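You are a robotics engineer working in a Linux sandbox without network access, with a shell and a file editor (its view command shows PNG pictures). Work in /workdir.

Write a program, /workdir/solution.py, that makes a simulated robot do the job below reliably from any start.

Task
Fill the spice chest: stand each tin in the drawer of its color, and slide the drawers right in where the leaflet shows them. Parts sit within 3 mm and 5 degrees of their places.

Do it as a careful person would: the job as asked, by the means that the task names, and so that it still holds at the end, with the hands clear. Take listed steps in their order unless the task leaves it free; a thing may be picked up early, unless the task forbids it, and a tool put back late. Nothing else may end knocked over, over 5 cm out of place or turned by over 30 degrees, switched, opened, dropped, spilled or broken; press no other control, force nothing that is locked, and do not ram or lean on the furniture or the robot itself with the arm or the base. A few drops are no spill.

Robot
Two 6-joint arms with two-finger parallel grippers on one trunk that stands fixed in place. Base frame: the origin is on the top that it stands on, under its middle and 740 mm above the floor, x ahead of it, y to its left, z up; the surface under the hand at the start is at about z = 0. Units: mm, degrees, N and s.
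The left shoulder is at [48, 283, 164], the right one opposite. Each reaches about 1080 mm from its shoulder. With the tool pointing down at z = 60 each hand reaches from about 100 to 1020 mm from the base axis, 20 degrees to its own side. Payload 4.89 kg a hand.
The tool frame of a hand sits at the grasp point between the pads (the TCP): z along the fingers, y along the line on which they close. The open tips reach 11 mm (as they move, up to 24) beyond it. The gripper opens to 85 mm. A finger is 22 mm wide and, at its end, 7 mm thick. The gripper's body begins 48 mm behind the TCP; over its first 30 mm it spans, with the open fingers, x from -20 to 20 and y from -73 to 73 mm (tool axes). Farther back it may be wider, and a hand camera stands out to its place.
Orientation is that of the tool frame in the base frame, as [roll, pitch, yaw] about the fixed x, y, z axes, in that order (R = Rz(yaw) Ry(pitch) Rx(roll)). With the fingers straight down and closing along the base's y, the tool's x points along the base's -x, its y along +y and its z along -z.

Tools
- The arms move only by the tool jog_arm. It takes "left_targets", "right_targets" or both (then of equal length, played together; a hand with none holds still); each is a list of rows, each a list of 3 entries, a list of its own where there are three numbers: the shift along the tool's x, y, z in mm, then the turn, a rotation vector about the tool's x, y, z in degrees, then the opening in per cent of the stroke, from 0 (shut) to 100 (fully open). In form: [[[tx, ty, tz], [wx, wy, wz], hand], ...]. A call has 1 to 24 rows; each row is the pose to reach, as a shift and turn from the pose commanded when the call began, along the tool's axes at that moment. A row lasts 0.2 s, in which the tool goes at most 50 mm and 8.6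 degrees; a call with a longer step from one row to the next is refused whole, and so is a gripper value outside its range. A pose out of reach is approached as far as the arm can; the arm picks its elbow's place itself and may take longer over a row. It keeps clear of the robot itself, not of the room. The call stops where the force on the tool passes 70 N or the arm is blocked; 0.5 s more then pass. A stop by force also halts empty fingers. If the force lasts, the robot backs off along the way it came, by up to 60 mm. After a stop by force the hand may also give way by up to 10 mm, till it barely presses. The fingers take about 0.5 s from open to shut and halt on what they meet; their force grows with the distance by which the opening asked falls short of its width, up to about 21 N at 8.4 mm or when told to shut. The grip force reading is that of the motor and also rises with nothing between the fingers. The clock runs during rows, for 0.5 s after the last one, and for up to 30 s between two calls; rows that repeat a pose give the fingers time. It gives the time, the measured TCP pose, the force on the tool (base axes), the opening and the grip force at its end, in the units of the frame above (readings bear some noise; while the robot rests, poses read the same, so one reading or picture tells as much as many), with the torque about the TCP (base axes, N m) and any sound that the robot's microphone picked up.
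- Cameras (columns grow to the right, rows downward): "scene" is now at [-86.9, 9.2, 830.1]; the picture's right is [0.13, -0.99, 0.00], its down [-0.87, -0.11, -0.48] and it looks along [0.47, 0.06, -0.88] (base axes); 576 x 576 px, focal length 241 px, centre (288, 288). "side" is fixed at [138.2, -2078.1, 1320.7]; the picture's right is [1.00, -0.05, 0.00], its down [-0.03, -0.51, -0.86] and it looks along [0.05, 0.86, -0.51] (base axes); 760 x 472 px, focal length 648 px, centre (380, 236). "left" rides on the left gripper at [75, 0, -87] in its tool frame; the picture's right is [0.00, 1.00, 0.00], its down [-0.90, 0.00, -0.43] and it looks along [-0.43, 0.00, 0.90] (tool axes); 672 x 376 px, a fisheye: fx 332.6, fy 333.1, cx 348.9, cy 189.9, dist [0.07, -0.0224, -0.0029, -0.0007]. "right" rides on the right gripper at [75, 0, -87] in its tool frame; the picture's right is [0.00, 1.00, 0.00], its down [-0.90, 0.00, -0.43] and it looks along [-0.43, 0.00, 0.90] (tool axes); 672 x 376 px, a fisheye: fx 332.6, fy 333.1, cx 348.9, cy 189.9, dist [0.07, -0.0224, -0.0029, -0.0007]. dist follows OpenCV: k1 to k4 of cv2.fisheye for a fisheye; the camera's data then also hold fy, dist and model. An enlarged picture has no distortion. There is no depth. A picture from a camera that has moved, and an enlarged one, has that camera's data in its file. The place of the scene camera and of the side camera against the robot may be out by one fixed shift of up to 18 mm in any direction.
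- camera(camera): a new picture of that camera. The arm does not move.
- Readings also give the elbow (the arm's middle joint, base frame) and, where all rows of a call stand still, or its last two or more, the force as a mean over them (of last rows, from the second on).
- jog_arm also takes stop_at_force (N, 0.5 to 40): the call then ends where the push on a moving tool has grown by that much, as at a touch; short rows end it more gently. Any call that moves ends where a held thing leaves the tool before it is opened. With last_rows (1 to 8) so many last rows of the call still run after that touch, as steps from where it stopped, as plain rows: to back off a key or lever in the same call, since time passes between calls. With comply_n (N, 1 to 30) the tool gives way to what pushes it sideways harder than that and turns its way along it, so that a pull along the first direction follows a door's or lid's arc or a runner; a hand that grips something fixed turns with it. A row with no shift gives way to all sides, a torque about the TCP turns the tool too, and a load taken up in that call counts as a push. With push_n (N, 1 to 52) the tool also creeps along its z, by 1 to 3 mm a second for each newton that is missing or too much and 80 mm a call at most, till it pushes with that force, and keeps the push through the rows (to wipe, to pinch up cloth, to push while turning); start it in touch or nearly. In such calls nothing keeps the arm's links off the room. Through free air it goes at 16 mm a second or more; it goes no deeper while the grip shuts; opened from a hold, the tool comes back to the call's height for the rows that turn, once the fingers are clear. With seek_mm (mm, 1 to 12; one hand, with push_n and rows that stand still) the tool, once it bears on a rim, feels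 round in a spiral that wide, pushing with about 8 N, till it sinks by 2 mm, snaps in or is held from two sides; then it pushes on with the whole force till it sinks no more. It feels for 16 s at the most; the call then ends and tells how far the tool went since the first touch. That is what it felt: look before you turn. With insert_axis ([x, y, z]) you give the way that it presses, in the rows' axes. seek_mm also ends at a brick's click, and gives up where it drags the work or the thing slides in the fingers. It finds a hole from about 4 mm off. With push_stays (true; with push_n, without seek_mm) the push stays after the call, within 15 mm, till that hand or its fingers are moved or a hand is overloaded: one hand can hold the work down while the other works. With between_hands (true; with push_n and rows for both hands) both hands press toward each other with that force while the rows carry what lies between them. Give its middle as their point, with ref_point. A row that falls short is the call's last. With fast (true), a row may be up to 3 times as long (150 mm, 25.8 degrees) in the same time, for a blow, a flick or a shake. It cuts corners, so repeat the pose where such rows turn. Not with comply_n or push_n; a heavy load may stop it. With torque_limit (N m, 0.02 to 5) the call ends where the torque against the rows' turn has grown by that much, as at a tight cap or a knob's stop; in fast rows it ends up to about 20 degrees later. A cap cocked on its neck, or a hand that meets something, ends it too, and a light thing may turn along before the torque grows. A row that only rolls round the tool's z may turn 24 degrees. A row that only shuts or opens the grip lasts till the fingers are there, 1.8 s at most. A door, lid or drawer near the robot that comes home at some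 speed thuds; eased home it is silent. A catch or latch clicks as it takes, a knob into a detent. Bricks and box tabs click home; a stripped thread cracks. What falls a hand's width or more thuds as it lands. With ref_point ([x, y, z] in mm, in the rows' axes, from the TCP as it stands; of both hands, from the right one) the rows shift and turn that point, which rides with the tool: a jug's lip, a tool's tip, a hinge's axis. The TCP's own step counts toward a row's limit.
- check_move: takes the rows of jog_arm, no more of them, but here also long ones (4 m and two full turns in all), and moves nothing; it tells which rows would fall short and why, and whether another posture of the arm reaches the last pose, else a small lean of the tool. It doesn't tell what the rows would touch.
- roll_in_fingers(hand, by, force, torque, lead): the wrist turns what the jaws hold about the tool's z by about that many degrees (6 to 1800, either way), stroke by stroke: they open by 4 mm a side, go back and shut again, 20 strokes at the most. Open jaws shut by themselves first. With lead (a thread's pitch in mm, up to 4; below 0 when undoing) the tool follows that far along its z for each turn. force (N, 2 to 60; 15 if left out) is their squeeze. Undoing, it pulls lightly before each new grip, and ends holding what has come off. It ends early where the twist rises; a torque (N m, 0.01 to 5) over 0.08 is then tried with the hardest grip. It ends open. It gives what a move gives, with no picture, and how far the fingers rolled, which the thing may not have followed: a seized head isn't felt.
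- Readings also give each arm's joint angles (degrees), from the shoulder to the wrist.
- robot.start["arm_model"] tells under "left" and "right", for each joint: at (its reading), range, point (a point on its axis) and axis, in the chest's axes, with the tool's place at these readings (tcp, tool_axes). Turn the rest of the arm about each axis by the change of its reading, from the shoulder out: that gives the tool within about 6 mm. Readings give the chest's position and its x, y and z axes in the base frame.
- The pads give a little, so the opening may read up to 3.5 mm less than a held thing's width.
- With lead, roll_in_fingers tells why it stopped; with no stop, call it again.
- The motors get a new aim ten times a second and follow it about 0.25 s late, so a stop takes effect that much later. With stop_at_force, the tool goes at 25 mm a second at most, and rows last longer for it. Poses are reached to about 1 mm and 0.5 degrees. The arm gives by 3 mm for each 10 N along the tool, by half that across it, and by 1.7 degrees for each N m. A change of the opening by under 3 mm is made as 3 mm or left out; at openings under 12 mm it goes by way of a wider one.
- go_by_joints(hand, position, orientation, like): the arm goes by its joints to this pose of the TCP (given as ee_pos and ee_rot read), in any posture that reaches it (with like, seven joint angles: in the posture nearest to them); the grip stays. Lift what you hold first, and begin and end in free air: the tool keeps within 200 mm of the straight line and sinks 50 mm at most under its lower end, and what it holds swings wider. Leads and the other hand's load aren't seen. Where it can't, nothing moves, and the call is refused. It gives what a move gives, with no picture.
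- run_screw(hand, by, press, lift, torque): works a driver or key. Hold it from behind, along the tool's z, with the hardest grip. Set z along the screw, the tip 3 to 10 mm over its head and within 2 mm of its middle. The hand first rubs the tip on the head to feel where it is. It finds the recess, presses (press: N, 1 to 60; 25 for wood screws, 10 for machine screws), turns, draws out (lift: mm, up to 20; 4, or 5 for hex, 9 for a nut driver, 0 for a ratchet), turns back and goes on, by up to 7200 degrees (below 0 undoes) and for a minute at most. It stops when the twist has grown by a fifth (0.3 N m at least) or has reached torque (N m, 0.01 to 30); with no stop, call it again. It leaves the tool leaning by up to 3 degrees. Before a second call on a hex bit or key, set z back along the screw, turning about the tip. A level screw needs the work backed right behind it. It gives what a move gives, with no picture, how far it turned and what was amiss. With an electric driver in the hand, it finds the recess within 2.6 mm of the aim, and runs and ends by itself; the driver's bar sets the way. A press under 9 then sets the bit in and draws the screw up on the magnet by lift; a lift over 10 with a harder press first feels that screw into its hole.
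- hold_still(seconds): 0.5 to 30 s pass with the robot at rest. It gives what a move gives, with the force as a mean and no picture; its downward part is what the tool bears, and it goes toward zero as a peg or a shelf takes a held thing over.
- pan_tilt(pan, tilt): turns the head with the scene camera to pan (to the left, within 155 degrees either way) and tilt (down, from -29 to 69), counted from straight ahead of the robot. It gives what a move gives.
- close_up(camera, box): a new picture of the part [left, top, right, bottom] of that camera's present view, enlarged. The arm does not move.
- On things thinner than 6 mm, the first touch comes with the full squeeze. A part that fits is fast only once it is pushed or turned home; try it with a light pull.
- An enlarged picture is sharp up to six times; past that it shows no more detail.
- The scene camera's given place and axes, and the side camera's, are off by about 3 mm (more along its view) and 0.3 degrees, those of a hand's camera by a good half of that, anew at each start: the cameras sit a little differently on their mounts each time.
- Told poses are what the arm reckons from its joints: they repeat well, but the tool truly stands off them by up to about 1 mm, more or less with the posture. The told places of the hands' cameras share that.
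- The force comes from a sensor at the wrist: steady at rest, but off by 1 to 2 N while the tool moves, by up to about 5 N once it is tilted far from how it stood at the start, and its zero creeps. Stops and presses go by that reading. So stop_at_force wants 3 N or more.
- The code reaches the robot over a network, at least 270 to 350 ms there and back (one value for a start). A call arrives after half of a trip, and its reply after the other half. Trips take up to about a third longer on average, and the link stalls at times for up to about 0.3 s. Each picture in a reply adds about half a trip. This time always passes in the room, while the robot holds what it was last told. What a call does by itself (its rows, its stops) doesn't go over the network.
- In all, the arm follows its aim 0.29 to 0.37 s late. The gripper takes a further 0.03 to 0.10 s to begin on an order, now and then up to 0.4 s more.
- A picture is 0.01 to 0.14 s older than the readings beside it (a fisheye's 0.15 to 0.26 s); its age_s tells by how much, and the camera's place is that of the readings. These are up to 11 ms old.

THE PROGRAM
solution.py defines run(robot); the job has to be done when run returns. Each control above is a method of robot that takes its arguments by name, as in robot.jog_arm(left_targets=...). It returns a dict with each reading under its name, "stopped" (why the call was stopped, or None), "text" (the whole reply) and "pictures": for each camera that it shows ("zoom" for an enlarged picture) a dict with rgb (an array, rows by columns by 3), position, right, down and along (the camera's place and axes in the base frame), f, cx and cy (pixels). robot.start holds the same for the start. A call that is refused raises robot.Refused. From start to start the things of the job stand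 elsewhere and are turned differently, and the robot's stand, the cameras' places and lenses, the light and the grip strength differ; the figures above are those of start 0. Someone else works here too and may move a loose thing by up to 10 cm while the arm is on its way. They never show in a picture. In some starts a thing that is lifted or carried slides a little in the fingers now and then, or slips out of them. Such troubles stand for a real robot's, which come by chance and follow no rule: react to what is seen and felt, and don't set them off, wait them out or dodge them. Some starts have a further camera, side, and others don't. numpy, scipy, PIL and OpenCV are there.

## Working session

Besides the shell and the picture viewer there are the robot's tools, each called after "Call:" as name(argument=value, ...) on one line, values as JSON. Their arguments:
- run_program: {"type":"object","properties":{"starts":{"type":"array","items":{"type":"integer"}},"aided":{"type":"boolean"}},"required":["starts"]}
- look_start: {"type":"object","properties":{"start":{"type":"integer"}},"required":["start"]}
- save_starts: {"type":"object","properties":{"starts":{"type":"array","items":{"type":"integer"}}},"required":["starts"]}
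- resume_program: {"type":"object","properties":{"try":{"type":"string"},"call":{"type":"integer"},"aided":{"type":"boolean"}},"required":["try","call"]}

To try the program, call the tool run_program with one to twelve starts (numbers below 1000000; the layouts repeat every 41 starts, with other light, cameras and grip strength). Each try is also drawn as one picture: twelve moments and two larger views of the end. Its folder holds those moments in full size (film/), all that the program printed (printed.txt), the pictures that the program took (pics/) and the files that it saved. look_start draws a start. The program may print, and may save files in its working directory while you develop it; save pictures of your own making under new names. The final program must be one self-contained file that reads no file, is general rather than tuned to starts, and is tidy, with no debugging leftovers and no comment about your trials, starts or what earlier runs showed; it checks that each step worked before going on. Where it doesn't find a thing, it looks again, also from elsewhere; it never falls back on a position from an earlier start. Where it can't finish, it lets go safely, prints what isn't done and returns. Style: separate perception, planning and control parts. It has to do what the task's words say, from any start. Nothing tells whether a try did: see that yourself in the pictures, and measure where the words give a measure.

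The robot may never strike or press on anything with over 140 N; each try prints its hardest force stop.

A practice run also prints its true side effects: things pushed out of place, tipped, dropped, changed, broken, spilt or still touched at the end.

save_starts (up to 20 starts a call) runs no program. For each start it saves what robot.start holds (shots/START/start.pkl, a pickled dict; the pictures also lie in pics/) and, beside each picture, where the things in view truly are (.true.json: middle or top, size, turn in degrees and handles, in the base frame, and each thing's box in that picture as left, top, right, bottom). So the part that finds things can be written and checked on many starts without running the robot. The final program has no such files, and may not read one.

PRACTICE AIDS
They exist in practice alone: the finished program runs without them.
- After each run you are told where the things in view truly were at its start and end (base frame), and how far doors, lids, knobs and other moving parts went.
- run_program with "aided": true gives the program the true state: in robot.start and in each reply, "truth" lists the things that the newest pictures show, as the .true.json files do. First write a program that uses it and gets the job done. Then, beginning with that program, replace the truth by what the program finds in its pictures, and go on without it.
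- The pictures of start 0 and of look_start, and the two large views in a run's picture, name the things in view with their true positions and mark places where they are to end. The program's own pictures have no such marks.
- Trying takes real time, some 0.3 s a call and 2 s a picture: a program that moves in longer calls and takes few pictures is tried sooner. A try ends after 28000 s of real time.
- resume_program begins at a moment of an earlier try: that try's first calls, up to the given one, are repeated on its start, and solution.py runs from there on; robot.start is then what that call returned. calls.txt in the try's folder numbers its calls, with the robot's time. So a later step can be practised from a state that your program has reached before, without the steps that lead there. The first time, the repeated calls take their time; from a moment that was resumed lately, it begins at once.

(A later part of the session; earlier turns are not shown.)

```bash
cd /workdir; cat src/35_finding.py src/40_routes.py
```

```text
# ======================================================================================
# Perception: finding things
# ======================================================================================

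ACCEPTED, SURE = 0.52, 0.72


def spun(ups, step, span=360):
    """Rotations that bring each of a thing's own directions upward, at every heading."""
    return [turn(yaw * Z) @ least_turn(unit(np.asarray(up, float)), Z)
            for up in ups for yaw in np.arange(0, span, step)]


def leaning(count):
    """Upward directions of a thing that stands, or leans over an edge."""
    return [Z] + [turn(a * Z) @ turn(19 * X) @ Z for a in np.arange(count) * 360 / count]


def all_round(count):
    """Directions spread evenly over the sphere."""
    z, angle = np.linspace(-1, 1, 2 * count + 1)[1::2], np.arange(count) * np.pi * (3 - 5 ** 0.5)
    return np.column_stack([np.sqrt(1 - z * z) * np.cos(angle), np.sqrt(1 - z * z) * np.sin(angle), z])


# For each shape the turns that it is likely to have, then all that it can have.
TURNS = {TIN: (spun(leaning(6) + [X, Y], 15, 180), spun([u for u in all_round(70) if u[2] > 0], 15, 180)),
         DRAWER: (spun(leaning(6), 15), spun(all_round(50), 18)),
         FULL_DRAWER: (spun(leaning(6), 15), spun(all_round(50), 18)),
         CHEST: ([turn(yaw * Z) for yaw in range(-15, 16, 5)], spun([Z], 6))}


def silhouette(view, boxes):
    mask = np.zeros(view.open.shape, np.uint8)
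    for centre, axes, half in zip(boxes.centre, boxes.axes, boxes.half):
        corners = centre + (half * lattice(*[(-1, 1)] * 3)) @ axes.T
        if ((corners - view.eye) @ view.rot[:, 2]).min() > 5:
            outline = cv2.convexHull(np.clip(view.project(corners), -5000, 5000).astype(np.int32))
            cv2.fillConvexPoly(mask, outline, 1)
    return mask > 0


@dataclass
class Patch:
    """A patch of one colour in a view: about where it is, its radius and its area."""

    view: View
    spot: np.ndarray
    radius: float
    area: float

    def rank(self):
        """Low for a large patch that is seen from straight above."""
        return -self.area * unit(self.view.eye - self.spot)[2] ** 3

    def repeats(self, other):
        return self.view is other.view and np.linalg.norm(self.spot - other.spot) < 15


def patches(view, colour, explained, ground, lift=25.0):
    """Patches of the colour outside the `explained` boxes, placed `lift` above the `ground`."""
    mask = (view.likeness(colour) * view.open > 0.5) & ~silhouette(view, explained)
    mask = cv2.morphologyEx(mask.astype(np.uint8), cv2.MORPH_CLOSE, np.ones((3, 3)))
    mask = cv2.morphologyEx(mask, cv2.MORPH_OPEN, np.ones((5, 5)))
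    found = []
    for left, top, width, height, count in cv2.connectedComponentsWithStats(mask)[2][1:]:
        if count < 150:
            continue
        ray = unit(view.rays((left + width / 2, top + height / 2)))
        line = view.eye + np.arange(60, 900, 2)[:, None] * ray
        landed = (ground.distance(line) < lift) | (line[:, 2] < lift)
        if landed.any():
            spot = line[landed.argmax()]
            pixel = view.pixel_size(spot)
            found.append(Patch(view, spot, max(width, height) * pixel / 2, count * pixel ** 2))
    return found


def evidence(view, colour, scale, margin):
    """Reduced maps of a view: edges in six directions, then the colour and its absence."""
    def reduced(image):
        return cv2.resize(image, None, fx=scale, fy=scale, interpolation=cv2.INTER_AREA)

    tone, seen, likeness = reduced(view.tone), reduced(view.open), reduced(view.likeness(colour))
    down, right = np.gradient(tone, axis=(0, 1))
    slopes = [np.linalg.norm(np.cos(a) * right + np.sin(a) * down, axis=2) for a in np.arange(6) * np.pi / 6]
    maps = [cv2.dilate(ramp(slopes[k] - slopes[k - 3], 0, 0.1).astype(np.float32), np.ones((2, 2)))
            for k in range(6)] + [likeness, 1 - likeness]
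    unseen = [0.35] * 6 + [0.6, 0.85]
    return np.array([np.pad(cv2.GaussianBlur(image * seen + fill * (1 - seen), (0, 0), 0.6), margin,
                            constant_values=fill) for image, fill in zip(maps, unseen)], np.float32)


@functools.cache
def template(shape, direction):
    points, across, _, outline = edges_facing(shape, shape.middle + 300 * unit(np.array(direction)))
    return points[::2] - shape.middle, across[::2], outline[::2]


def guesses(shape, colour, patch, turns):
    """Slides the shape, in each of the turns, over a patch; gives the best distinct poses."""
    view, cell = patch.view, shape.size / 24
    scale = min(view.pixel_size(patch.spot) / cell, 1.0)
    play = int(np.clip(abs(patch.radius - 0.7 * shape.size) / cell + 6, 6, 24))
    margin = 60 + play
    windows = sliding_window_view(evidence(view, colour, scale, margin), (2 * play + 1,) * 2, axis=(1, 2))
    ranked = []
    for rot in turns:
        points, across, outline = template(shape, tuple(np.round(7 * unit(view.eye - patch.spot) @ rot)))
        pose = frame(rot, patch.spot - rot @ shape.middle)
        points = patch.spot + points @ rot.T
        middle = view.project(points)
        normal = unit(view.project(points + across @ rot.T) - middle)
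        middle = (middle + 0.5) * scale - 0.5
        direction = np.round(np.arctan2(normal[:, 1], normal[:, 0]) * 6 / np.pi).astype(int) % 6
        score = 0
        for layer, places in ((direction, middle), (6, (middle - 1.5 * normal)[outline]),
                              (7, (middle + 1.5 * normal)[outline])):
            column, row = np.clip(np.round(places).astype(int) + margin - play, 0,
                                  np.subtract(windows.shape[2:0:-1], 1)).T
            score = score + windows[layer, row, column].mean(0)
        row, column = np.unravel_index(score.argmax(), score.shape)
        shift = view.rot[:, :2] @ (column - play, row - play) * view.pixel_size(patch.spot) / scale
        ranked.append((score.max(), shifted(pose, shift)))
    best = []
    for score, pose in sorted(ranked, key=lambda entry: -entry[0]):
        if len(best) < 6 and not any(close(pose, other, 20, 25) for _, other in best):
            best.append((score, pose))
    return best


def identify(shapes, colour, patch, views, company):
    """Which of the shapes the patch is, and how it lies: (agreement, shape, pose)."""
    best = (0.0, None, None)
    for stage in range(2):
        tried = [(score, shape, pose) for shape in shapes
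                 for score, pose in guesses(shape, colour, patch, TURNS[shape][stage])]
        tried.sort(key=lambda entry: -entry[0])
        for score, shape, pose in tried[:8]:
            if score < tried[0][0] - (0.1 if best[0] > SURE else 0.3):
                break
            wide = shape.size / 10
            pose = fit(shape, pose, [patch.view], company, colour, rough=(wide, wide), fine=(),
                       freedom=(8, 8, 3, 10, 10, 20))
            pose = fit(shape, pose, views, company, colour)
            quality, shown = agreement(shape, pose, views, company, colour)
            if shown > 0.6 and quality > best[0]:
                best = (quality, shape, pose)
        if best[0] > SURE or best[0] < 0.25:
            break
    return best


@dataclass(eq=False)
class Thing:
    """`pose` is where it was last seen; it is `lost` while it is not known to be there."""

    name: str
    colour: str
    shape: Shape
    pose: np.ndarray = None
    lost: bool = True

    @property
    def middle(self):
        return apply(self.pose, self.shape.middle)


class Scene:
    """What is known of the things, kept up to date from pictures."""

    def __init__(self):
        self.board, self.chest = Thing("board", "board", BOARD), Thing("chest", "wood", CHEST)
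        self.tins = {colour: Thing(f"{colour} tin", colour, TIN) for colour in LEAFLET}
        self.drawers = {colour: Thing(f"{colour} drawer", colour, DRAWER) for colour in LEAFLET}
        self.parts = [*self.drawers.values(), *self.tins.values()]
        self.things = [self.board, self.chest, *self.parts]
        self.held = None
        self.room_origin = None

    # ----- how things stand to each other

    def bay(self, colour):
        """The pose of the drawer of this colour when it is right in."""
        return slid(self.chest.pose, BAYS[LEAFLET[colour]])

    def loaded(self, colour):
        tin, drawer = self.tins[colour], self.drawers[colour]
        if tin.pose is None or drawer.pose is None or tin is self.held:
            return False
        off = inverse(drawer.pose @ TIN_SEAT) @ tin.pose
        return bool(np.all(np.abs(off[:3, 3]) < (6, 4, 3)) and tilt(off) < 5 and abs(off[0, 0]) > 0.98)

    def way_left(self, colour):
        """How far the drawer has still to slide, or None if it does not lie in the mouth of its bay."""
        drawer = self.drawers[colour]
        if drawer.pose is None or drawer is self.held or self.chest.pose is None:
            return None
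        off = inverse(self.bay(colour)) @ drawer.pose
        rear = apply(off, TRAY_LENGTH * X)
        inside = 3 < rear[0] < TRAY_LENGTH + 5 and np.all(np.abs(rear[1:]) < 5) and off[0, 0] > 0.98
        return -off[0, 3] if inside and off[2, 2] > 0.98 else None

    def riders(self, thing):
        """The things that move along with this one."""
        if thing is self.chest:
            return [rider for colour, drawer in self.drawers.items() if self.way_left(colour) is not None
                    for rider in (drawer, *self.riders(drawer))]
        return [self.tins[thing.colour]] if thing.shape is DRAWER and self.loaded(thing.colour) else []

    def moving(self, thing, pose):
        """The poses of a thing and its riders if it goes to `pose`, or away (None)."""
        riders = self.riders(thing)
        step = None if pose is None or not riders else pose @ inverse(thing.pose)
        return {thing: pose, **{rider: None if step is None else step @ rider.pose for rider in riders}}

    def put(self, thing, pose):
        for each, new in self.moving(thing, pose).items():
            each.pose = new
        thing.lost = False

    def hulls(self, changes=()):
        poses = {thing: thing.pose for thing in self.things} | dict(changes)
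        return Boxes.joined(thing.shape.hull.at(pose) for thing, pose in poses.items() if pose is not None)

    def company(self, colour, but):
        others = [thing for thing in self.things if not thing.lost and thing not in but]
        return Company(Boxes.joined(thing.shape.boxes.at(thing.pose) for thing in others),
                       Boxes.joined(thing.shape.hull.at(thing.pose) for thing in others
                                    if thing.colour == colour))

    def on_the_top(self, point):
        """Whether a point is where the parts can be: before the leaflet and short of the next job."""
        if self.room_origin is None:
            return 100 < point[0] < 650 and abs(point[1]) < 500
        x, y = (point - self.room_origin)[:2]
        return point[0] > 20 and x < 190 and -570 < y < 640 and point[2] < 150

    # ----- following things in pictures

    def update(self, views, focus=()):
        """Checks the things that the views show and looks for those that are lost.

        The things in `focus` are measured anew; the others only if they are in full view.
        """
        if self.board.lost:
            self._find_board(views)
        if not self.chest.lost:
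            self._follow_chest(views, self.chest in focus)
        if self.chest.lost:
            self._find_chest(views)
        if self.board.lost or self.chest.lost:
            return
        quality = {}
        for part in sorted(self.parts, key=lambda part: part is not self.held):
            if not part.lost:
                quality[part] = self._follow(part, views, part in focus)
        doubtful = {part: value for part, value in quality.items() if value < SURE}
        for part in doubtful:
            part.lost = True
        for colour in LEAFLET:
            self._find_parts(colour, views, doubtful)
        for part, value in doubtful.items():
            part.lost &= value < ACCEPTED

    def _find_board(self, views):
        pose = find_board(views)
        if agreement(BOARD, pose, views, Company(), "board")[0] > 0.35:
            self.put(self.board, pose)

    def _find_chest(self, views):
        found = [patch for view in views for patch in patches(view, "wood", NOTHING, NOTHING, lift=90)
                 if self.on_the_top(patch.spot) and 12000 < patch.area < 90000]
        for patch in sorted(found, key=Patch.rank)[:3]:
            quality, _, pose = identify([CHEST], "wood", patch, views, Company())
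            if quality > 0.4:
                upright = frame(turn(heading(pose) * Z), (*pose[:2, 3], BOARD_THICKNESS))
                if self._measure_chest(upright, views):
                    return

    def _follow_chest(self, views, in_focus):
        company = self.company("wood", but=[self.chest])
        quality, shown = agreement(CHEST, self.chest.pose, views, company, "wood")
        if shown > 0.3 and (in_focus or quality < 0.4):
            self.chest.lost = not self._measure_chest(self.chest.pose, views)

    def _measure_chest(self, pose, views):
        company = self.company("wood", but=[self.chest])
        pose = fit(CHEST, pose, views, company, "wood", rough=(12, 8, 5, 3), freedom=ON_ITS_BASE)
        if agreement(CHEST, pose, views, company, "wood")[0] < ACCEPTED:
            return False
        self.put(self.chest, pose)
        if self.room_origin is None:
            self.room_origin = pose[:3, 3] * (1, 1, 0)
        return True

    def _follow(self, part, views, in_focus):
        """Fits a part near where it was and tells how well that went; 1 if it is not in view."""
        company = self.company(part.colour, but=[part])
        if agreement(part.shape, part.pose, views, company, part.colour)[1] < (0.25 if in_focus else 0.75):
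            return 1.0
        best = (0.0, None)
        for start in self._starts(part):
            pose = self._settled(part, fit(part.shape, start, views, company, part.colour), views)
            best = max(best, (agreement(part.shape, pose, views, company, part.colour)[0], pose),
                       key=lambda entry: entry[0])
            if best[0] > SURE or not in_focus:
                break
        if best[0] > ACCEPTED:
            self.put(part, best[1])
        return best[0]

    def _starts(self, part):
        """Where to begin fitting: where it should be, then a little off that."""
        middle = frame(pos=part.shape.middle)
        axis, other = (Y, Z) if part is self.held else (Z, Y)
        for shift, angle in ((0 * X, 0), (5 * X, 0), (-5 * X, 0), (4 * other, 0), (-7 * other, 0),
                             (0 * X, 12), (0 * X, -12)):
            yield part.pose @ middle @ frame(turn(angle * axis), shift) @ inverse(middle)

    def _settled(self, thing, pose, views):
        """If the thing seems to lie flat on something, the best pose in which it does."""
        rot, middle = pose[:3, :3], apply(pose, thing.shape.middle)
        up = rot[:, np.abs(rot[2]).argmax()]
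        up = up * np.sign(up[2])
        if thing is self.held or up[2] < np.cos(np.radians(7)):
            return pose
        level = frame(pos=middle) @ frame(least_turn(up, Z)) @ frame(pos=-middle) @ pose
        foot = apply(level, thing.shape.corners)[:, 2].min()
        company = self.company(thing.colour, but=[thing, *self.riders(thing)])
        probes = middle * (1, 1, 0) + lattice((-8, 8), (-8, 8), foot + np.arange(9, -8, -0.1))
        solid = probes[(company.screens.distance(probes) <= 0) | (probes[:, 2] <= 0), 2]
        if not len(solid) or solid.max() > foot + 8.9:
            return pose
        sight = min((view.eye - middle for view in views), key=np.linalg.norm)
        company = self.company(thing.colour, but=[thing])
        level = fit(thing.shape, shifted(level, (solid.max() + 0.05 - foot) * sight / sight[2]), views,
                    company, rough=(), fine=(2.5, 1.8, 1.2, 1.0), freedom=ON_ITS_BASE)
        free, flat = (agreement(thing.shape, p, views, company, thing.colour)[0] for p in (pose, level))
        return level if flat > free - 0.1 else pose

    def _find_parts(self, colour, views, doubtful):
        """Accounts for the patches of a colour that no known thing explains."""
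        tin, drawer, tried = self.tins[colour], self.drawers[colour], []
        ground = self.hulls({part: None for part in self.parts})
        for _ in range(6):
            known = [part for part in self.parts if not part.lost and colour in (part.colour, "cream")]
            explained = Boxes.joined(part.shape.hull.at(part.pose).grown(6) for part in known)
            wanted = [part for part in (tin, drawer) if part.lost]
            fresh = [patch for view in views for patch in patches(view, colour, explained, ground)
                     if self.on_the_top(patch.spot) and patch.area > (500 if wanted else 1400)
                     and not any(patch.repeats(other) for other in tried)]
            if not fresh:
                return
            tried.append(min(fresh, key=Patch.rank))
            candidates = [part for part in wanted or (tin, drawer) if part is not self.held]
            if candidates:
                self._account_for(tried[-1], views, candidates, doubtful)

    def _account_for(self, patch, views, candidates, doubtful):
        colour = candidates[0].colour
        tin, drawer = self.tins[colour], self.drawers[colour]
        shapes = [part.shape for part in candidates] + [FULL_DRAWER] * (drawer in candidates)
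        company = self.company(colour, but=candidates)
        quality, shape, pose = identify(shapes, colour, patch, views, company)
        part = tin if shape is TIN else drawer
        if quality < (max(ACCEPTED, doubtful.get(part, 0) + 0.02) if part.lost else SURE):
            return
        skin = apply(pose, shape.skin)
        gap = min(skin[:, 2].min(), company.screens.distance(skin).min())
        if abs(gap) > 12 or not self.on_the_top(apply(pose, shape.middle)):
            return
        if shape is TIN and lid_vote(pose, views, company) < 0:
            pose = pose @ frame(turn(180 * X), TIN_HEIGHT * Z)
        if shape is DRAWER and self.loaded(colour):
            tin.lost = True
        found = {TIN: {tin: pose}, DRAWER: {drawer: pose}, FULL_DRAWER: {drawer: pose, tin: pose @ TIN_SEAT}}
        for part, pose in found[shape].items():
            part.pose, part.lost = pose, False
        for part in found[shape]:
            self._follow(part, views, in_focus=True)

# ======================================================================================
# Planning: free room and routes
# ======================================================================================

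ROOM_MARGIN = 12.0
TRANSIT_MARGIN = 9.0


def surroundings(origin, left_wall=648.0):
    """Room that the arms keep out of, laid out from where the chest was found: the shelf overhead
    with its brackets, the wall on the left, the leaflet behind and the next job on the right."""
    overhead = [(x, 900, -2000, 2000, z, 1500) for x, z in ((40, 675), (90, 633), (150, 590), (220, 500))]
    spans = overhead + [(-2000, 900, left_wall, 2000, 0, 1500), (196, 900, -2000, 2000, 0, 100),
                        (240, 900, -2000, 2000, 0, 280), (-300, 900, -2000, -590, 0, 110)]
    return Boxes.spanning(spans).at(frame(pos=origin))


def unseen_surroundings(left_arm):
    """The same at its tightest, for as long as the chest is not found. Where the left arm is, is free."""
    extent = (left_arm[:, 1] + left_arm[:, 3]).max()
    return surroundings((280, 0, 0), max(648.0, extent + ROOM_MARGIN + TRANSIT_MARGIN))


UNSEEN_WORK = Boxes.spanning([(90, 600, -330, 330, 0, 100), (270, 600, -330, 330, 0, 215)])


class FreeRoom:
    """Tells how much room one arm has among given boxes, with the other arm standing still."""

    def __init__(self, arm, things, furniture, other_arm):
        self.arm = arm
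        self.boxes = Boxes.joined([things, furniture.grown(ROOM_MARGIN), MAST_FOOT.grown(6)])
        self.balls = np.concatenate([other_arm, MAST]) + (0, 0, 0, ROOM_MARGIN)

    def clearance(self, poses, opening, load=None):
        """Least gap over the poses, or minus infinity if one is out of reach.

        `load` holds balls for what the hand carries, in the tool frame.
        """
        poses = np.reshape(poses, (-1, 4, 4))
        if not self.arm.reaches(poses).all():
            return -np.inf
        local = hand_balls(round(opening))
        if load is not None:
            local = np.concatenate([local, load])
        return min(self._least_gap(poses[i:i + 6], local) for i in range(0, len(poses), 6))

    def _least_gap(self, poses, local):
        hand = np.tile(local, (len(poses), 1, 1))
        hand[..., :3] = local[:, :3] @ poses[:, :3, :3].transpose(0, 2, 1) + poses[:, None, :3, 3]
        upper, fore, wrist = self.arm.links(poses)
        tip = np.concatenate([hand, wrist[:, -2:]], 1)
        own = np.concatenate([upper, fore[:, :-3], np.tile(self.arm.column, (len(poses), 1, 1))], 1)
        gaps = [self._between(tip, own) - ROOM_MARGIN, (hand[..., 2] - hand[..., 3]).min()]
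        for group in (hand, upper, fore, wrist):
            balls = group.reshape(-1, 4)
            middle = balls[:, :3].mean(0)
            extent = (np.linalg.norm(balls[:, :3] - middle, axis=1) + balls[:, 3]).max() + 30
            boxes = self.boxes.where(self.boxes.distances(middle[None])[0] < extent)
            others = self.balls[np.linalg.norm(self.balls[:, :3] - middle, axis=1)
                                - self.balls[:, 3] < extent]
            gaps.append((boxes.distance(balls[:, :3]) - balls[:, 3]).min())
            gaps.append(self._between(balls[None], others[None]))
        return min(min(gaps), 30.0)

    @staticmethod
    def _between(a, b):
        if not b.size:
            return np.inf
        p, q = a[..., :3], b[..., :3]
        squared = dot(p, p)[:, :, None] + dot(q, q)[:, None] - 2 * p @ q.transpose(0, 2, 1)
        return (np.sqrt(np.maximum(squared, 0)) - a[:, :, None, 3] - b[:, None, :, 3]).min()

    def along(self, path, opening, load=None):
        """Clearance along a path of straight legs, which must not wind the wrist past its end."""
        poses = np.concatenate([leg.sampled(10, 5) for leg in path])
        if np.abs(np.diff(self.arm.joints(poses), axis=0)).max() > 40:
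            return -np.inf
        rough = self.clearance(poses[::5], opening, load)
        return rough if rough < 0 else self.clearance(poses, opening, load)

    def route(self, start, goal, opening, load=None):
        """A short, low and free path between two poses, or None."""
        at_ends = min(self.clearance(pose, opening, load) for pose in (start, goal))
        if not self.arm.reaches(goal)[0] or self.clearance(goal, opening, load) < 0:
            return None
        joints = self.arm.joints([start, goal])
        spin = self.arm.side * (np.diff(joints[:, 5]) - np.diff(joints[:, 0]))[0]
        for corners in self._detours(start[:3, 3], goal[:3, 3]):
            path = Leg.through(start, goal, corners, spin)
            if self.along(path, opening, load) >= min(TRANSIT_MARGIN, at_ends - 1):
                return path
        return None

    def _detours(self, a, b):
        """Candidate corner lists from a to b, the cheapest first."""
        side, options = self.arm.side, []
        for level in (0, 130, 165, 200, 250, 310, 380):
            if 0 < level <= min(a[2], b[2]):
                continue
            over_a, over_b = np.maximum(a, (-1e9, -1e9, level)), np.maximum(b, (-1e9, -1e9, level))
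            y, z = (over_a + over_b)[1:] / 2
            vias = [[], [(230, y, z)], [(200, a[1], over_a[2]), (200, b[1], over_b[2])],
                    [(230, 120 * side, min(z, 360))], [(330, y, min(z, 300))],
                    [(150, 60 * side, 380)], [(120, 50 * side, 460)], [(300, 250 * side, min(z, 330))]]
            for via in vias:
                corners = np.array([a, over_a, *via, over_b, b], float)
                length = np.linalg.norm(np.diff(corners, axis=0), axis=1).sum()
                options.append((length + 1.5 * max(level, min(a[2], b[2])) + 25 * len(via), corners))
        return [corners for _, corners in sorted(options, key=lambda option: option[0])]


class Leg:
    """A straight move. The tool spins about the vertical by about `spin` and leans as needed."""

    def __init__(self, start, end, spin=0.0):
        self.start, self.end = start, end
        quaternion = Rotation.from_matrix(end[:3, :3] @ start[:3, :3].T).as_quat()
        twist = 2 * np.degrees(np.arctan2(quaternion[2], quaternion[3]))
        self.spin = twist + 360 * np.round((spin - twist) / 360)
        self.lean = turn_vector(turn(-self.spin * Z) @ end[:3, :3] @ start[:3, :3].T)
        self.length = np.linalg.norm(end[:3, 3] - start[:3, 3])
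        self.angle = np.hypot(self.spin, np.linalg.norm(self.lean))

    def at(self, shares):
        shares = np.reshape(shares, (-1, 1))
        poses = np.tile(self.start, (len(shares), 1, 1))
        poses[:, :3, :3] = turn(shares * self.spin * Z) @ turn(shares * self.lean) @ self.start[:3, :3]
        poses[:, :3, 3] += shares * (self.end[:3, 3] - self.start[:3, 3])
        return poses

    def sampled(self, step, angle_step):
        count = int(max(self.length / step, self.angle / angle_step)) + 2
        return self.at(np.linspace(0, 1, count))

    @classmethod
    def through(cls, start, goal, corners, spin):
        """Legs through the corners; the first and the last one, up and down, do not turn."""
        whole = cls(start, goal, spin)
        lengths = np.linalg.norm(np.diff(corners[1:-1], axis=0), axis=1) + 1e-6
        shares = np.concatenate([[0, 0], np.cumsum(lengths) / lengths.sum(), [1]])
        poses = whole.at(shares)
        poses[:, :3, 3] = corners
        legs = [cls(a, b, share * whole.spin) for a, b, share in zip(poses, poses[1:], np.diff(shares))]
        return [leg for leg in legs if leg.length > 0.5 or leg.angle > 0.5] or [whole]

    @classmethod
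    def chain(cls, *poses):
        return [cls(a, b) for a, b in zip(poses, poses[1:])]
```

```bash
cd /workdir; cat src/50_moves.py
```

```text
# ======================================================================================
# Planning: grasps and moves
# ======================================================================================

HOVER = 70.0
STEEPEST_LEAN = 52.0
PARKED = {hand: pointing_down(0, 190 * arm.side, 715, -70 * arm.side) for hand, arm in ARMS.items()}
OTHER = {"left": "right", "right": "left"}


@dataclass(eq=False)
class Grasp:
    """The tool's pose in the frame of the thing, the width between the pads, and a dislike."""

    tool: np.ndarray
    width: float
    cost: float = 0.0


def ring_of_grasps(shape, closing, width, places):
    """Grasps that close along one axis and come from all round it.

    Each place is a point, how far the fingertips reach past it, and a cost.
    """
    grasps, balls = [], hand_balls(min(width + 7, FULL_OPENING))
    for angle, side, (point, depth, cost) in itertools.product(range(0, 360, 15), (1, -1), places):
        way = turn(angle * closing) @ np.roll(closing, 1)
        tool = frame(np.array([np.cross(side * closing, way), side * closing, way]).T,
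                     np.add(point, (depth - tip_reach(width)) * way))
        if (shape.boxes.distance(apply(tool, balls[:, :3])) - balls[:, 3]).min() > 1.8:
            grasps.append(Grasp(tool, width, cost))
    return grasps


GRASPS = {
    TIN: ring_of_grasps(TIN, Y, TIN_WIDTH, [((0, 0, 22), 6, 0), ((0, 0, 22), -2, 1),
                                            ((9, 0, 22), -2, 9), ((-9, 0, 22), -2, 9)])
    + ring_of_grasps(TIN, X, TIN_LENGTH, [((0, 0, 22), 4, 5), ((0, 7, 22), 0, 14), ((0, -7, 22), 0, 14)])
    + ring_of_grasps(TIN, Z, TIN_HEIGHT, [((0, 0, 22), 4, 5)]),
    DRAWER: ring_of_grasps(DRAWER, Y, TRAY_WIDTH, [((23, 0, 11), 8, 0), ((35, 0, 11), 8, 8),
                                                   ((48, 0, 11), 8, 16)])
    + ring_of_grasps(DRAWER, Y, PLATE_SIZE, [((-3.4, 0, 30), 4, 14)])
    + ring_of_grasps(DRAWER, X, PLATE_THICKNESS, [((-3.4, 0, 42), 8, 12), ((-3.4, 0, 46), 8, 16)])
    + ring_of_grasps(DRAWER, X, TRAY_LENGTH + PLATE_THICKNESS, [((29.5, 0, 13), -10, 40)])}

# Ways to lie other than upright, for turning a thing over in two moves.
SIDE_RESTS = {TIN: (Y, -Y, X, -X), DRAWER: (Y, -Y, -X)}

# In the frame of a bay: the lane in which its drawer is lowered and slid in.
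LANE = Boxes.spanning([(-112, -8, -54, 54, -5, 150)])
# In the frame of the chest: where no part is put out of the way.
FORECOURT = Boxes.spanning([(-85, 0, -130, 130, 0, 100)])


def lean(tool):
    return np.degrees(np.arccos(np.clip(-tool[..., 2, 2], -1, 1)))


@dataclass
class Move:
    """Carry a thing to a goal, which is a pose in the frame of the `anchor` if there is one."""

    thing: Thing
    hand: str
    grasp: Grasp
    goal: np.ndarray
    anchor: Thing = None

    @property
    def target(self):
        return self.goal if self.anchor is None else self.anchor.pose @ self.goal


@dataclass
class Push:
    """Push a drawer that lies in the mouth of its bay right in."""

    thing: Thing
    hand: str


@dataclass
class Way:
    """Tool poses from free air to the work, and the opening for coming or going empty."""

    poses: list
    opening: float


class Planner:
    """Chooses the next move. `hand` is the one that is out; `grip` is how it holds the scene's
    held thing; `assumed` gives things other poses than they have, or takes them away."""

    def __init__(self, scene, hand, grip=None, assumed=()):
        self.scene, self.hand, self.grip = scene, hand, grip
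        self.layout = {thing: thing.pose for thing in scene.things} | dict(assumed)
        self.hands = [hand] if scene.held else [hand, OTHER[hand]]
        self._ways_to_take = {}

    def assuming(self, changes):
        return Planner(self.scene, self.hand, self.grip, self.layout | changes)

    def room(self, hand, without=()):
        things = Boxes.joined(thing.shape.boxes.at(pose) for thing, pose in self.layout.items()
                              if pose is not None and thing not in without)
        return FreeRoom(ARMS[hand], things, surroundings(self.scene.room_origin), parked_balls(OTHER[hand]))

    def load(self, group, tool, slack=0.0):
        """What a hand at `tool` carries, as balls in the tool frame."""
        points = np.concatenate([apply(inverse(tool) @ self.layout[thing], thing.shape.skin) for thing in group])
        return np.column_stack([points, np.full(len(points), -slack)])

    def group(self, thing):
        return [thing, *self.scene.riders(thing)]

    # ----- can a hand get at it?

    def access(self, hand, group, grasp):
        """The way by which a hand lifts the group from where it lies, or sets it there."""
        tool = self.layout[group[0]] @ grasp.tool
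        room = self.room(hand, without=group)
        if lean(tool) > STEEPEST_LEAN or room.clearance(tool, grasp.width) < 1:
            return None
        opening = self._opening(hand, tool, grasp)
        if opening is None:
            return None
        load = self.load(group, tool, slack=2.5)
        for first in (6 * Z, 3 * Z - 25 * self.scene.chest.pose[:3, 0]):
            poses = [shifted(tool, first + rise * Z) for rise in (HOVER, 45, 20, 0)]
            if room.clearance(poses, grasp.width, load) > 1:
                return Way([poses[0], poses[-1], tool], opening)
        return None

    def _opening(self, hand, tool, grasp, extras=(18, 12, 7)):
        """The opening with which the empty hand best comes and goes along its fingers."""
        room, poses = self.room(hand), [slid(tool, -back * Z) for back in (0, 12, 25, 45, HOVER)]
        best = (1.5, None)
        for extra in extras:
            opening = min(grasp.width + extra, FULL_OPENING)
            gap = room.clearance(poses, opening)
            if gap > best[0] + 0.5:
                best = (gap, opening)
            if gap > 2.9:
                break
        return best[1]

    def way_to_take(self, thing, hand, grasp):
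        if (hand, grasp, thing) not in self._ways_to_take:
            self._ways_to_take[hand, grasp, thing] = self.access(hand, self.group(thing), grasp)
        return self._ways_to_take[hand, grasp, thing]

    def way_to_deliver(self, move):
        """Two poses to stop at and look, then those of the last, careful stretch."""
        if move.anchor is self.scene.chest:
            return self._way_into_bay(move)
        there = self.assuming(self.scene.moving(move.thing, move.target))
        way = there.access(move.hand, self.group(move.thing), move.grasp)
        if way is None or not close(way.poses[1], way.poses[2], 10, 1):
            return None
        above, _, tool = way.poses
        if move.anchor is None:
            return Way([above, shifted(tool, 12 * Z), shifted(tool, -0.5 * Z)], way.opening)
        aside = slid(shifted(above, 15 * Z), -35 * X)
        if there.room(move.hand).clearance(aside, move.grasp.width) < TRANSIT_MARGIN:
            aside = above
        return Way([aside, shifted(tool, (TRAY_HEIGHT + 6) * Z), shifted(tool, -0.5 * Z)], way.opening)

    def _way_into_bay(self, move):
        group, grasp = self.group(move.thing), move.grasp

        def tool_at(out, up):
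            return slid(move.target, (-out, 0, up)) @ grasp.tool

        if lean(tool_at(0, 0)) > 25:
            return None
        entry, room = TRAY_LENGTH + 8, self.room(move.hand, without=group)
        load = self.load(group, self.layout[move.thing] @ grasp.tool)
        if room.clearance([tool_at(entry, up) for up in (HOVER, 45, 20, 4)], grasp.width, load) < 2:
            return None
        for out in range(30, 55, 2):
            if room.clearance([tool_at(back, 0) for back in (out, entry)], grasp.width) < 2:
                continue
            there = self.assuming(self.scene.moving(move.thing, slid(move.target, -out * X)))
            opening = there._opening(move.hand, tool_at(out, 0), grasp, extras=(10, 7))
            if opening is not None:
                return Way([tool_at(entry, HOVER), tool_at(entry, 2.2), tool_at(out, 2.2), tool_at(out, 0)],
                           opening)
        return None

    def way_to_push(self, push):
        """Down before the knob with shut fingers, then along the bay."""
        colour = push.thing.colour
        bay, left = self.scene.bay(colour), self.scene.way_left(colour)
        if left is None:
            return None
        sideways = apply(inverse(bay) @ push.thing.pose, -KNOB_REACH * X)[1]
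        at_knob = pointing_down(-KNOB_REACH - FINGER_WIDTH / 2, 0, KNOB_HEIGHT - 12 + tip_reach(0))
        before = bay @ shifted(at_knob, (-left - 6, sideways, 0))
        poses = [shifted(before, HOVER * Z), before, bay @ shifted(at_knob, 1.5 * X)]
        room = self.room(push.hand, without=self.group(push.thing))
        return Way(poses, 0.0) if room.along(Leg.chain(*poses), 0.0) > 1.5 else None

    # ----- single moves

    def _holds(self, thing, goal):
        """(cost, hand, grasp) for the grasps that lean little enough here and at the goal."""
        if thing is self.scene.held:
            return [(0.0, self.hand, self.grip)]
        grasps = GRASPS[thing.shape]
        tools = np.array([grasp.tool for grasp in grasps])
        here, there = lean(self.layout[thing] @ tools), lean(goal @ tools)
        costs = 0.3 * (here + there) + [grasp.cost for grasp in grasps]
        holds = [(costs[i] + 15 * (hand != self.hand), hand, grasps[i]) for hand in self.hands
                 for i in np.flatnonzero(np.maximum(here, there) < STEEPEST_LEAN)]
        return sorted(holds, key=lambda hold: hold[0])

    def carry(self, thing, goals, anchor=None, limit=np.inf, suits=lambda goal: True):
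        """A move to the first of the goals that suits and can be reached at a cost within the limit."""
        held = thing is self.scene.held
        for goal in goals:
            holds = (hold for hold in self._holds(thing, goal if anchor is None else anchor.pose @ goal)
                     if hold[0] < limit and (held or self.way_to_take(thing, *hold[1:])))
            for count, (_, hand, grasp) in enumerate(itertools.islice(holds, 40 if anchor else 5)):
                if count == 0 and not suits(goal):
                    break
                move = Move(thing, hand, grasp, goal, anchor)
                way, tool = self.way_to_deliver(move), self.layout[thing] @ grasp.tool
                if way and self.room(hand, without=self.group(thing)).route(
                        tool if held else self.way_to_take(thing, hand, grasp).poses[0], way.poses[0],
                        grasp.width, self.load(self.group(thing), tool)):
                    return move
        return None

    def seat_tin(self, colour):
        tin, drawer = self.scene.tins[colour], self.scene.drawers[colour]
        seats = [TIN_SEAT, TIN_SEAT @ frame(turn(180 * Z))]
        seats.sort(key=lambda seat: apart(drawer.pose @ seat, tin.pose)[1])
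        return self.carry(tin, seats, drawer, limit=14) or self.carry(tin, seats, drawer, limit=36)

    def insert_drawer(self, colour):
        return self.carry(self.scene.drawers[colour], [frame(pos=BAYS[LEAFLET[colour]])],
                          self.scene.chest, limit=34)

    def push_drawer(self, colour):
        pushes = (Push(self.scene.drawers[colour], hand) for hand in self.hands)
        return next((push for push in pushes if self.way_to_push(push)), None)

    # ----- putting things where they are easier to work with

    def level_under(self, shape, pose):
        """The height of the board or of the top, if the thing's whole footprint is over one of them."""
        points = apply(inverse(self.scene.board.pose) @ pose, shape.corners)
        beyond = (np.abs(points[:, :2]) - BOARD.high[:2]).max(1)
        return BOARD_THICKNESS if beyond.max() < 6 else 0.0 if beyond.min() > 1 else None

    def _plain_grasps(self, shape):
        upright = [grasp for grasp in GRASPS[shape] if lean(grasp.tool) < 1]
        if shape is DRAWER:
            return [grasp for grasp in upright if grasp.cost == 0 and grasp.tool[0, 0] < 0]
        return [grasp for grasp in upright if grasp.cost == 1]

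    def handy(self, thing, pose):
        """Whether the job can go on from this pose: the tin goes in and the drawer lifts out."""
        tin, drawer = self.scene.tins[thing.colour], self.scene.drawers[thing.colour]
        seat = (pose if thing is drawer else drawer.pose) @ TIN_SEAT
        seated = self.assuming({thing: pose} | {tin: seat})
        seating = [hand for hand in ARMS if any(seated.access(hand, [tin], grasp)
                                                for grasp in self._plain_grasps(TIN))]
        if thing is tin:
            there = self.assuming({tin: pose})
            return any(all(there.access(hand, [tin], grasp) for grasp in self._plain_grasps(TIN))
                       for hand in seating or ARMS)
        return bool(seating) and any(seated.access(hand, [drawer, tin], grasp)
                                     for hand in ARMS for grasp in self._plain_grasps(DRAWER))

    def ready_for_tin(self, drawer):
        level = self.level_under(DRAWER, drawer.pose)
        return (tilt(drawer.pose) < 3 and level is not None and abs(drawer.pose[2, 3] - level) < 3
                and self.handy(drawer, drawer.pose))

    def spots(self, thing, ups, aside):
        """Free, flat places for the thing with one of its directions `ups` upward, the best first."""
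        scene, shape, chest = self.scene, thing.shape, self.scene.chest.pose
        others = [other.shape.boxes.at(pose) for other, pose in self.layout.items()
                  if pose is not None and other not in (scene.board, *self.group(thing))]
        others = Boxes.joined(others + [MAST_FOOT.grown(20)] + [FORECOURT.at(chest)] * aside)
        places = apply(chest, lattice(np.arange(-220, 130, 20), np.arange(-340, 341, 20), [10]))
        gaps = others.distance(places)
        keep = (gaps > 35) & (places[:, 0] > 110)
        places, gaps = places[keep], gaps[keep]
        ideal = apply(chest, (-75, 0, 0))
        place_costs = (0.25 * np.linalg.norm(places - thing.middle, axis=1)
                       + 0.3 * np.linalg.norm(places - ideal, axis=1) + 2 * np.maximum(shape.size + 35 - gaps, 0))
        rots = spun(ups, 30)
        turn_costs = np.array([0.15 * apart(frame(rot), thing.pose)[1]
                               + 0.3 * abs(heading(rot)) * (shape is DRAWER) for rot in rots])
        for index in np.argsort((place_costs[:, None] + turn_costs).ravel())[:4000]:
            place, rot = places[index // len(rots)], rots[index % len(rots)]
            pose = frame(rot, place - rot @ shape.middle)
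            level = self.level_under(shape, pose)
            if level is not None:
                pose = shifted(pose, (level - apply(pose, shape.corners)[:, 2].min()) * Z)
                skin = apply(pose, shape.skin)
                edge = np.abs(apply(inverse(scene.board.pose), skin)[:, :2]) - BOARD.high[:2]
                if others.distance(skin).min() > 14 and np.abs(edge.max(1)).min() > 5:
                    yield pose

    def restage(self, thing, aside=False):
        """A move that leaves the thing upright and handy or, failing that, a step nearer to it."""
        def some(ups, count):
            spread = []
            for pose in self.spots(thing, ups, aside):
                if not any(close(pose, other, 45, 10) for other in spread):
                    spread.append(pose)
                    if len(spread) == count:
                        break
            return spread

        upright, handy = some([Z], 70), functools.cache(lambda key: self.handy(thing, by_key[key]))
        by_key = {id(pose): pose for pose in upright}
        for limit in (14, 30, np.inf):
            move = self.carry(thing, upright, limit=limit, suits=lambda pose: handy(id(pose)))
            if move:
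                return move
        move = self.carry(thing, upright)
        if move is None and (tilt(thing.pose) > 60 or thing is self.scene.held):
            move = self.carry(thing, some(SIDE_RESTS[thing.shape], 120))
        return move

    # ----- what to do next

    def next_move(self, colour):
        """The next move toward having this colour's drawer filled and in, or None."""
        scene, held = self.scene, self.scene.held
        tin, drawer = scene.tins[colour], scene.drawers[colour]
        lane = LANE.at(scene.bay(colour))
        in_lane = [part for part in self._loose_parts() if part not in (held, *self.group(drawer), tin)
                   and lane.distance(apply(part.pose, part.shape.skin)).min() < 0]
        if in_lane:
            subject, tries = in_lane[0], [lambda plan: plan.restage(in_lane[0], aside=True)]
        elif scene.loaded(colour) and scene.way_left(colour) is not None:
            subject, tries = None, [lambda plan: plan.push_drawer(colour)]
        elif scene.loaded(colour):
            subject, tries = drawer, [lambda plan: plan.insert_drawer(colour), lambda plan: plan.restage(drawer)]
        elif held is not drawer and self.ready_for_tin(drawer):
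            subject, tries = tin, [lambda plan: plan.seat_tin(colour), lambda plan: plan.restage(tin)]
        else:
            subject, tries = drawer, [lambda plan: plan.restage(drawer)]
        if held not in (None, subject):
            return self.restage(held, aside=True)
        return next(filter(None, (attempt(self) for attempt in tries)), None) or self._make_room(
            subject or drawer, tries)

    def _loose_parts(self):
        """The parts that may be moved: not those in the bays, and a filled drawer as one."""
        riders = [rider for thing in self.scene.things[1:] for rider in self.scene.riders(thing)]
        return [part for part in self.scene.parts if part.pose is not None and part not in riders]

    def _make_room(self, subject, tries):
        """A move that takes away a neighbour which stands in the way of all the tries."""
        if self.scene.held:
            return None
        distance = {part: np.linalg.norm(part.middle - subject.middle) for part in self._loose_parts()
                    if part is not subject}
        near = sorted((part for part in distance if distance[part] < 150), key=distance.get)
        in_the_way = [part for part in near[:3] if any(
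            attempt(self.assuming(self.scene.moving(part, None))) for attempt in tries)]
        return next(filter(None, (self.restage(part, aside=True) for part in in_the_way or near)), None)


@functools.cache
def parked_balls(hand):
    return ARMS[hand].balls(PARKED[hand], FULL_OPENING)
```

```bash
cd /workdir; cat src/60_control.py src/70_job.py
```

```text
# ======================================================================================
# Control
# ======================================================================================

class Trouble(Exception):
    """A step did not go as planned."""


class Driver:
    """Moves the arms, works the grippers and takes the pictures."""

    MAX_ROWS, TURN_STEP = 24, 7.6

    def __init__(self, robot):
        self.robot, self.reading = robot, robot.start
        self.asked = {hand: self.opening(hand) for hand in ARMS}

    def pose(self, hand):
        rot = Rotation.from_euler("xyz", self.reading[f"{hand}_ee_rot"], degrees=True).as_matrix()
        return frame(rot, self.reading[f"{hand}_ee_pos"])

    def opening(self, hand):
        return float(np.clip(self.reading[f"{hand}_gripper_width"], 0, FULL_OPENING))

    def force(self, hand):
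        return np.array(self.reading[f"{hand}_ft_force"])

    def balls(self, hand):
        return ARMS[hand].balls(self.pose(hand), self.opening(hand))

    def _jog(self, hand, poses, **guards):
        """Plays up to 24 poses and tells why the call was stopped, if it was."""
        back, percent = inverse(self.pose(hand)), 100 * self.asked[hand] / FULL_OPENING
        rows = [[step[:3, 3].tolist(), turn_vector(step[:3, :3]).tolist(), float(percent)]
                for step in back @ np.asarray(poses)]
        self.reading = self.robot.jog_arm(**{f"{hand}_targets": rows}, **guards)
        return self.reading["stopped"]

    def _rows(self, leg, step):
        """Poses for the rows of one leg, easing in and out."""
        need = max(leg.length / step, leg.angle / self.TURN_STEP, 0.01)
        for count in itertools.count(1):
            from_end = np.minimum(np.arange(count), np.arange(count)[::-1])
            speed = np.minimum(1, 0.35 + 0.4 * from_end)
            if speed.sum() >= need:
                return list(leg.at(np.cumsum(speed) / speed.sum()))

    def follow(self, hand, path, step=44.0, **guards):
        """Goes along the legs with `step` mm a row; tells why it stopped short, if it did."""
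        calls = [[]]
        for leg in path:
            rows = self._rows(leg, step)
            if calls[-1] and len(calls[-1]) + len(rows) > self.MAX_ROWS:
                calls.append([])
            for row in rows:
                if len(calls[-1]) == self.MAX_ROWS:
                    calls.append([])
                calls[-1].append(row)
        for rows in calls:
            stopped = self._jog(hand, rows, **guards)
            distance, angle = apart(self.pose(hand), rows[-1])
            if stopped or distance > 6 or angle > 3:
                return stopped or "the arm fell short"
        return None

    def move(self, hand, goal, step=44.0, **guards):
        return self.follow(hand, [Leg(self.pose(hand), goal)], step, **guards)

    def set_opening(self, hand, opening):
        opening = float(np.clip(opening, 0, FULL_OPENING))
        if opening != self.asked[hand]:
            self.asked[hand] = opening
            self._jog(hand, [self.pose(hand)] * 2)

    def close_up(self, hand, box):
        return self.robot.close_up(camera=hand, box=[int(v) for v in box])["pictures"]["zoom"]



# ======================================================================================
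# The job
# ======================================================================================

WIDE_BOX, NEAR_BOX = (124, 0, 574, 250), (149, 20, 549, 376)
HOME_WITHIN = 1.5
MOVES_PER_COLOUR = 16


class Job:
    """Looks, plans one move, makes it, checks it, and so on until the chest is full."""

    def __init__(self, robot):
        self.driver, self.scene = Driver(robot), Scene()
        self.cameras = {hand: Camera(inverse(self.driver.pose(hand)) @ told_pose(robot.start["pictures"][hand]))
                        for hand in ARMS}
        self.hand, self.grip = "right", None

    @property
    def tool(self):
        return self.driver.pose(self.hand)

    def planner(self):
        if self.scene.held:
            self.scene.put(self.scene.held, self.tool @ inverse(self.grip.tool))
        return Planner(self.scene, self.hand, self.grip)

    # ----- going about

    def room(self, hand):
        scene, other_arm = self.scene, self.driver.balls(OTHER[hand])
        if scene.room_origin is None:
            return FreeRoom(ARMS[hand], UNSEEN_WORK, unseen_surroundings(self.driver.balls("left")), other_arm)
        things = scene.hulls(scene.moving(scene.held, None) if scene.held else {})
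        return FreeRoom(ARMS[hand], things, surroundings(scene.room_origin), other_arm)

    def path_to(self, goal, hand=None):
        hand, plan = hand or self.hand, self.planner()
        load = plan.load(plan.group(self.scene.held), self.tool) if self.scene.held else None
        return self.room(hand).route(self.driver.pose(hand), goal, self.driver.opening(hand), load)

    def travel(self, goal, hand=None):
        path = self.path_to(goal, hand)
        if path is None:
            raise Trouble("there is no free way for the arm")
        self.follow(path, hand, step=30 if self.scene.held else 44)

    def follow(self, path, hand=None, **how):
        stopped = self.driver.follow(hand or self.hand, path, **how)
        self.check_grip()
        if stopped:
            raise Trouble(f"the arm was stopped on its way: {stopped}")

    def go(self, *poses, step=25, **guards):
        self.follow(Leg.chain(self.tool, *poses), step=step, **guards)

    def feel_to(self, pose, step, force):
        """Goes gently toward a pose until something is touched; tells how much of the way is left."""
        way = unit((pose - self.tool)[:3, 3])
        self.driver.move(self.hand, pose, step, stop_at_force=force)
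        self.check_grip()
        return (pose - self.tool)[:3, 3] @ way

    def check_grip(self):
        held = self.scene.held
        if held and self.driver.opening(self.hand) < max(self.grip.width - 8, 2):
            self.let_go(self.grip.width + 18)
            self.lose(held)
            raise Trouble(f"the {held.name} slipped out of the fingers")

    def let_go(self, opening):
        self.planner()
        self.scene.held = self.grip = None
        self.driver.set_opening(self.hand, opening)

    def lose(self, thing):
        """Notes that a thing lies somewhere below where it was."""
        self.scene.put(thing, shifted(thing.pose, min(0, 45 - thing.middle[2]) * Z))
        for each in self.scene.moving(thing, None):
            each.lost = True

    def use(self, hand):
        """Parks the arm that is out if the other one is wanted."""
        if hand != self.hand:
            self.travel(PARKED[self.hand])
            self.hand = hand
        if self.cameras[hand].board_tone is None:
            self.survey([self.scene.chest.pose[1, 3]])

    def leave_the_start(self):
        """Draws both hands straight back from under the shelf, and parks the left arm."""
        for hand in ARMS:
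            self.driver.set_opening(hand, FULL_OPENING)
        for hand in sorted(ARMS, key=lambda hand: self.driver.pose(hand)[0, 3]):
            pose = self.driver.pose(hand)
            alone = FreeRoom(ARMS[hand], NOTHING, NOTHING, self.driver.balls(OTHER[hand]))
            for x in range(230, int(pose[0, 3]), 20):
                path = Leg.chain(pose, shifted(pose, (x - pose[0, 3]) * X))
                if alone.along(path, FULL_OPENING) > 0:
                    self.follow(path, hand)
                    break
        self.travel(PARKED["left"], "left")

    # ----- looking

    def view(self, box):
        robot = np.concatenate([MAST] + [self.driver.balls(hand) for hand in ARMS])
        return View(self.driver.close_up(self.hand, box), self.cameras[self.hand], robot)

    def look(self, *focus, box=NEAR_BOX):
        """Takes a picture from where the hand is and brings the scene up to date."""
        view, held = self.view(box), self.scene.held
        if held:
            self.scene.put(held, view.tool @ inverse(self.grip.tool))
        self.scene.update([view], (*focus, held))
        if held:
            seen, held.lost = not held.lost, False
            self.grip = Grasp(inverse(held.pose) @ view.tool, self.grip.width)
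            if not seen:
                self.grip.cost = np.inf

    def survey(self, ys, x=215, z=352):
        """Looks down on the top from a row of places; a hand's first pictures also set up its camera."""
        camera, views = self.cameras[self.hand], []
        if not self.scene.held:
            self.driver.set_opening(self.hand, FULL_OPENING)
        for y in ys:
            path = next(filter(None, (self.path_to(pointing_down(x + ahead, y, z - ahead / 2))
                                      for ahead in (0, 40, -40, 80))), None)
            if path:
                self.follow(path)
                views.append(self.view(WIDE_BOX))
        if views and camera.board_tone is None:
            camera.offset, camera.board_tone = find_eye_offset(views), find_board_tone(views)
        if views:
            self.planner()
            self.scene.update(views)

    def find(self, things):
        """Looks for those of the things that are lost: near where they were, then all over."""
        def lost():
            return [thing for thing in (self.scene.board, self.scene.chest, *things) if thing.lost]

        for thing in lost():
            if thing.lost and thing.pose is not None:
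                x, y, _ = thing.middle
                self.survey([y - 45, y + 45], x=np.clip(x + 20, 190, 330), z=260)
        for turn_number, (x, z) in enumerate(((215, 352), (215, 352), (300, 270), (170, 280))):
            if not lost():
                return
            if turn_number and not self.scene.held:
                self.travel(PARKED[self.hand])
                self.hand = OTHER[self.hand]
            self.survey(60 + ARMS[self.hand].side * np.array([240, 80, -80, -270]), x, z)
        if lost():
            raise Trouble("could not find the " + ", the ".join(thing.name for thing in lost()))

    def inspect_bay(self, colour):
        """Measures the chest, and the drawer if it is there, from close before the bay."""
        self.driver.set_opening(self.hand, FULL_OPENING)
        self.travel(self.scene.bay(colour) @ pointing_down(-25, 0, 115))
        self.look(self.scene.chest, *[self.scene.drawers[colour]] * (self.scene.way_left(colour) is not None))

    # ----- the moves

    def fetch(self, move):
        """Picks the thing up; tells whether it did. It does not if the thing lies otherwise than thought."""
        thing, grasp, planned = move.thing, move.grasp, move.thing.pose
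        way = self.planner().way_to_take(thing, self.hand, grasp)
        if way is None:
            return False
        self.driver.set_opening(self.hand, way.opening)
        self.travel(slid(way.poses[-1], -HOVER * Z))
        group = self.planner().group(thing)
        self.look(*group)
        plan = self.planner()
        if thing.lost or not close(planned, thing.pose, 9, 7) or plan.group(thing) != group:
            return False
        way = plan.way_to_take(thing, self.hand, grasp)
        if way is None or not plan.way_to_deliver(move):
            return False
        tool = way.poses[-1]
        self.driver.set_opening(self.hand, way.opening)
        self.go(slid(tool, -(HOVER - 10) * Z))
        if self.feel_to(tool, step=4, force=6) > 2.5:
            self.back_off()
            raise Trouble(f"the fingers met something on their way down to the {thing.name}")
        self.driver.set_opening(self.hand, 0)
        if not -5 < self.driver.opening(self.hand) - grasp.width < 3:
            self.driver.set_opening(self.hand, way.opening)
            self.back_off()
            raise Trouble(f"the fingers did not close on the {thing.name} as they should")
        self.scene.held, self.grip = thing, grasp
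        self.go(*way.poses[1::-1])
        return True

    def back_off(self):
        self.go(slid(self.tool, -HOVER * Z))

    def deliver(self, move):
        """Brings the held thing to its goal, measuring both at two stops on the way in."""
        way = self.fresh_way(move)
        self.travel(way.poses[0])
        planned = move.target
        self.look(*[move.anchor] * (move.anchor in self.scene.parts))
        way = self.fresh_way(move)
        if not close(planned, move.target, 9, 7):
            return
        above = shifted(way.poses[1], 35 * Z)
        self.go(above)
        try:
            if self.feel_to(way.poses[1], step=5, force=6) > 2.5:
                raise Trouble(f"the {move.thing.name} met something on its way down")
            self.look()
            way = self.fresh_way(move)
            self.go(way.poses[1])
            for pose in way.poses[2:]:
                if self.feel_to(pose, step=2.5, force=5) > 3.5:
                    raise Trouble(f"the {move.thing.name} did not go in")
        except Trouble:
            self.go(way.poses[1], above, step=10)
            raise
        self.let_go(way.opening)
        self.back_off()
        self.look(*self.planner().group(move.thing), *[move.anchor] * (move.anchor in self.scene.parts))

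    def fresh_way(self, move):
        move.grasp = self.grip
        way = None if move.anchor and move.anchor.lost else self.planner().way_to_deliver(move)
        if way is None:
            raise Trouble(f"the {move.thing.name} cannot go where it was meant to")
        return way

    def push_home(self, push):
        way = self.planner().way_to_push(push)
        self.driver.set_opening(self.hand, 0)
        self.travel(way.poses[0])
        if self.feel_to(way.poses[1], step=5, force=6) > 2.5:
            self.back_off()
            raise Trouble(f"the fingers met something before the {push.thing.name}")
        short = self.feel_to(way.poses[2], step=2.5, force=5)
        bay = self.scene.bay(push.thing.colour)
        self.scene.put(push.thing, slid(bay, -max(short - 1.5, 0) * X))
        self.go(shifted(self.tool, -10 * bay[:3, 0]), shifted(self.tool, -10 * bay[:3, 0] + HOVER * Z))
        self.inspect_bay(push.thing.colour)

    def make(self, move):
        self.use(move.hand)
        if isinstance(move, Push):
            self.push_home(move)
            return
        if not self.scene.held:
            if move.anchor is self.scene.chest:
                self.inspect_bay(move.thing.colour)
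            if not self.fetch(move):
                return
        self.deliver(move)

    # ----- the whole

    def done(self, colour):
        left = self.scene.way_left(colour)
        return (self.scene.loaded(colour) and not self.scene.drawers[colour].lost
                and left is not None and left < HOME_WITHIN)

    def fill(self, colour):
        for _ in range(MOVES_PER_COLOUR):
            if self.done(colour):
                return
            try:
                self.find([self.scene.drawers[colour], self.scene.tins[colour]])
                move = self.planner().next_move(colour)
                if move is None:
                    raise Trouble("no way was found to go on")
                self.make(move)
            except Trouble as trouble:
                print(f"{colour}: {trouble}")

    def run(self):
        self.leave_the_start()
        self.find(self.scene.parts)
        for colour in LEAFLET:
            self.fill(colour)


def run(robot):
    Job(robot).run()
```

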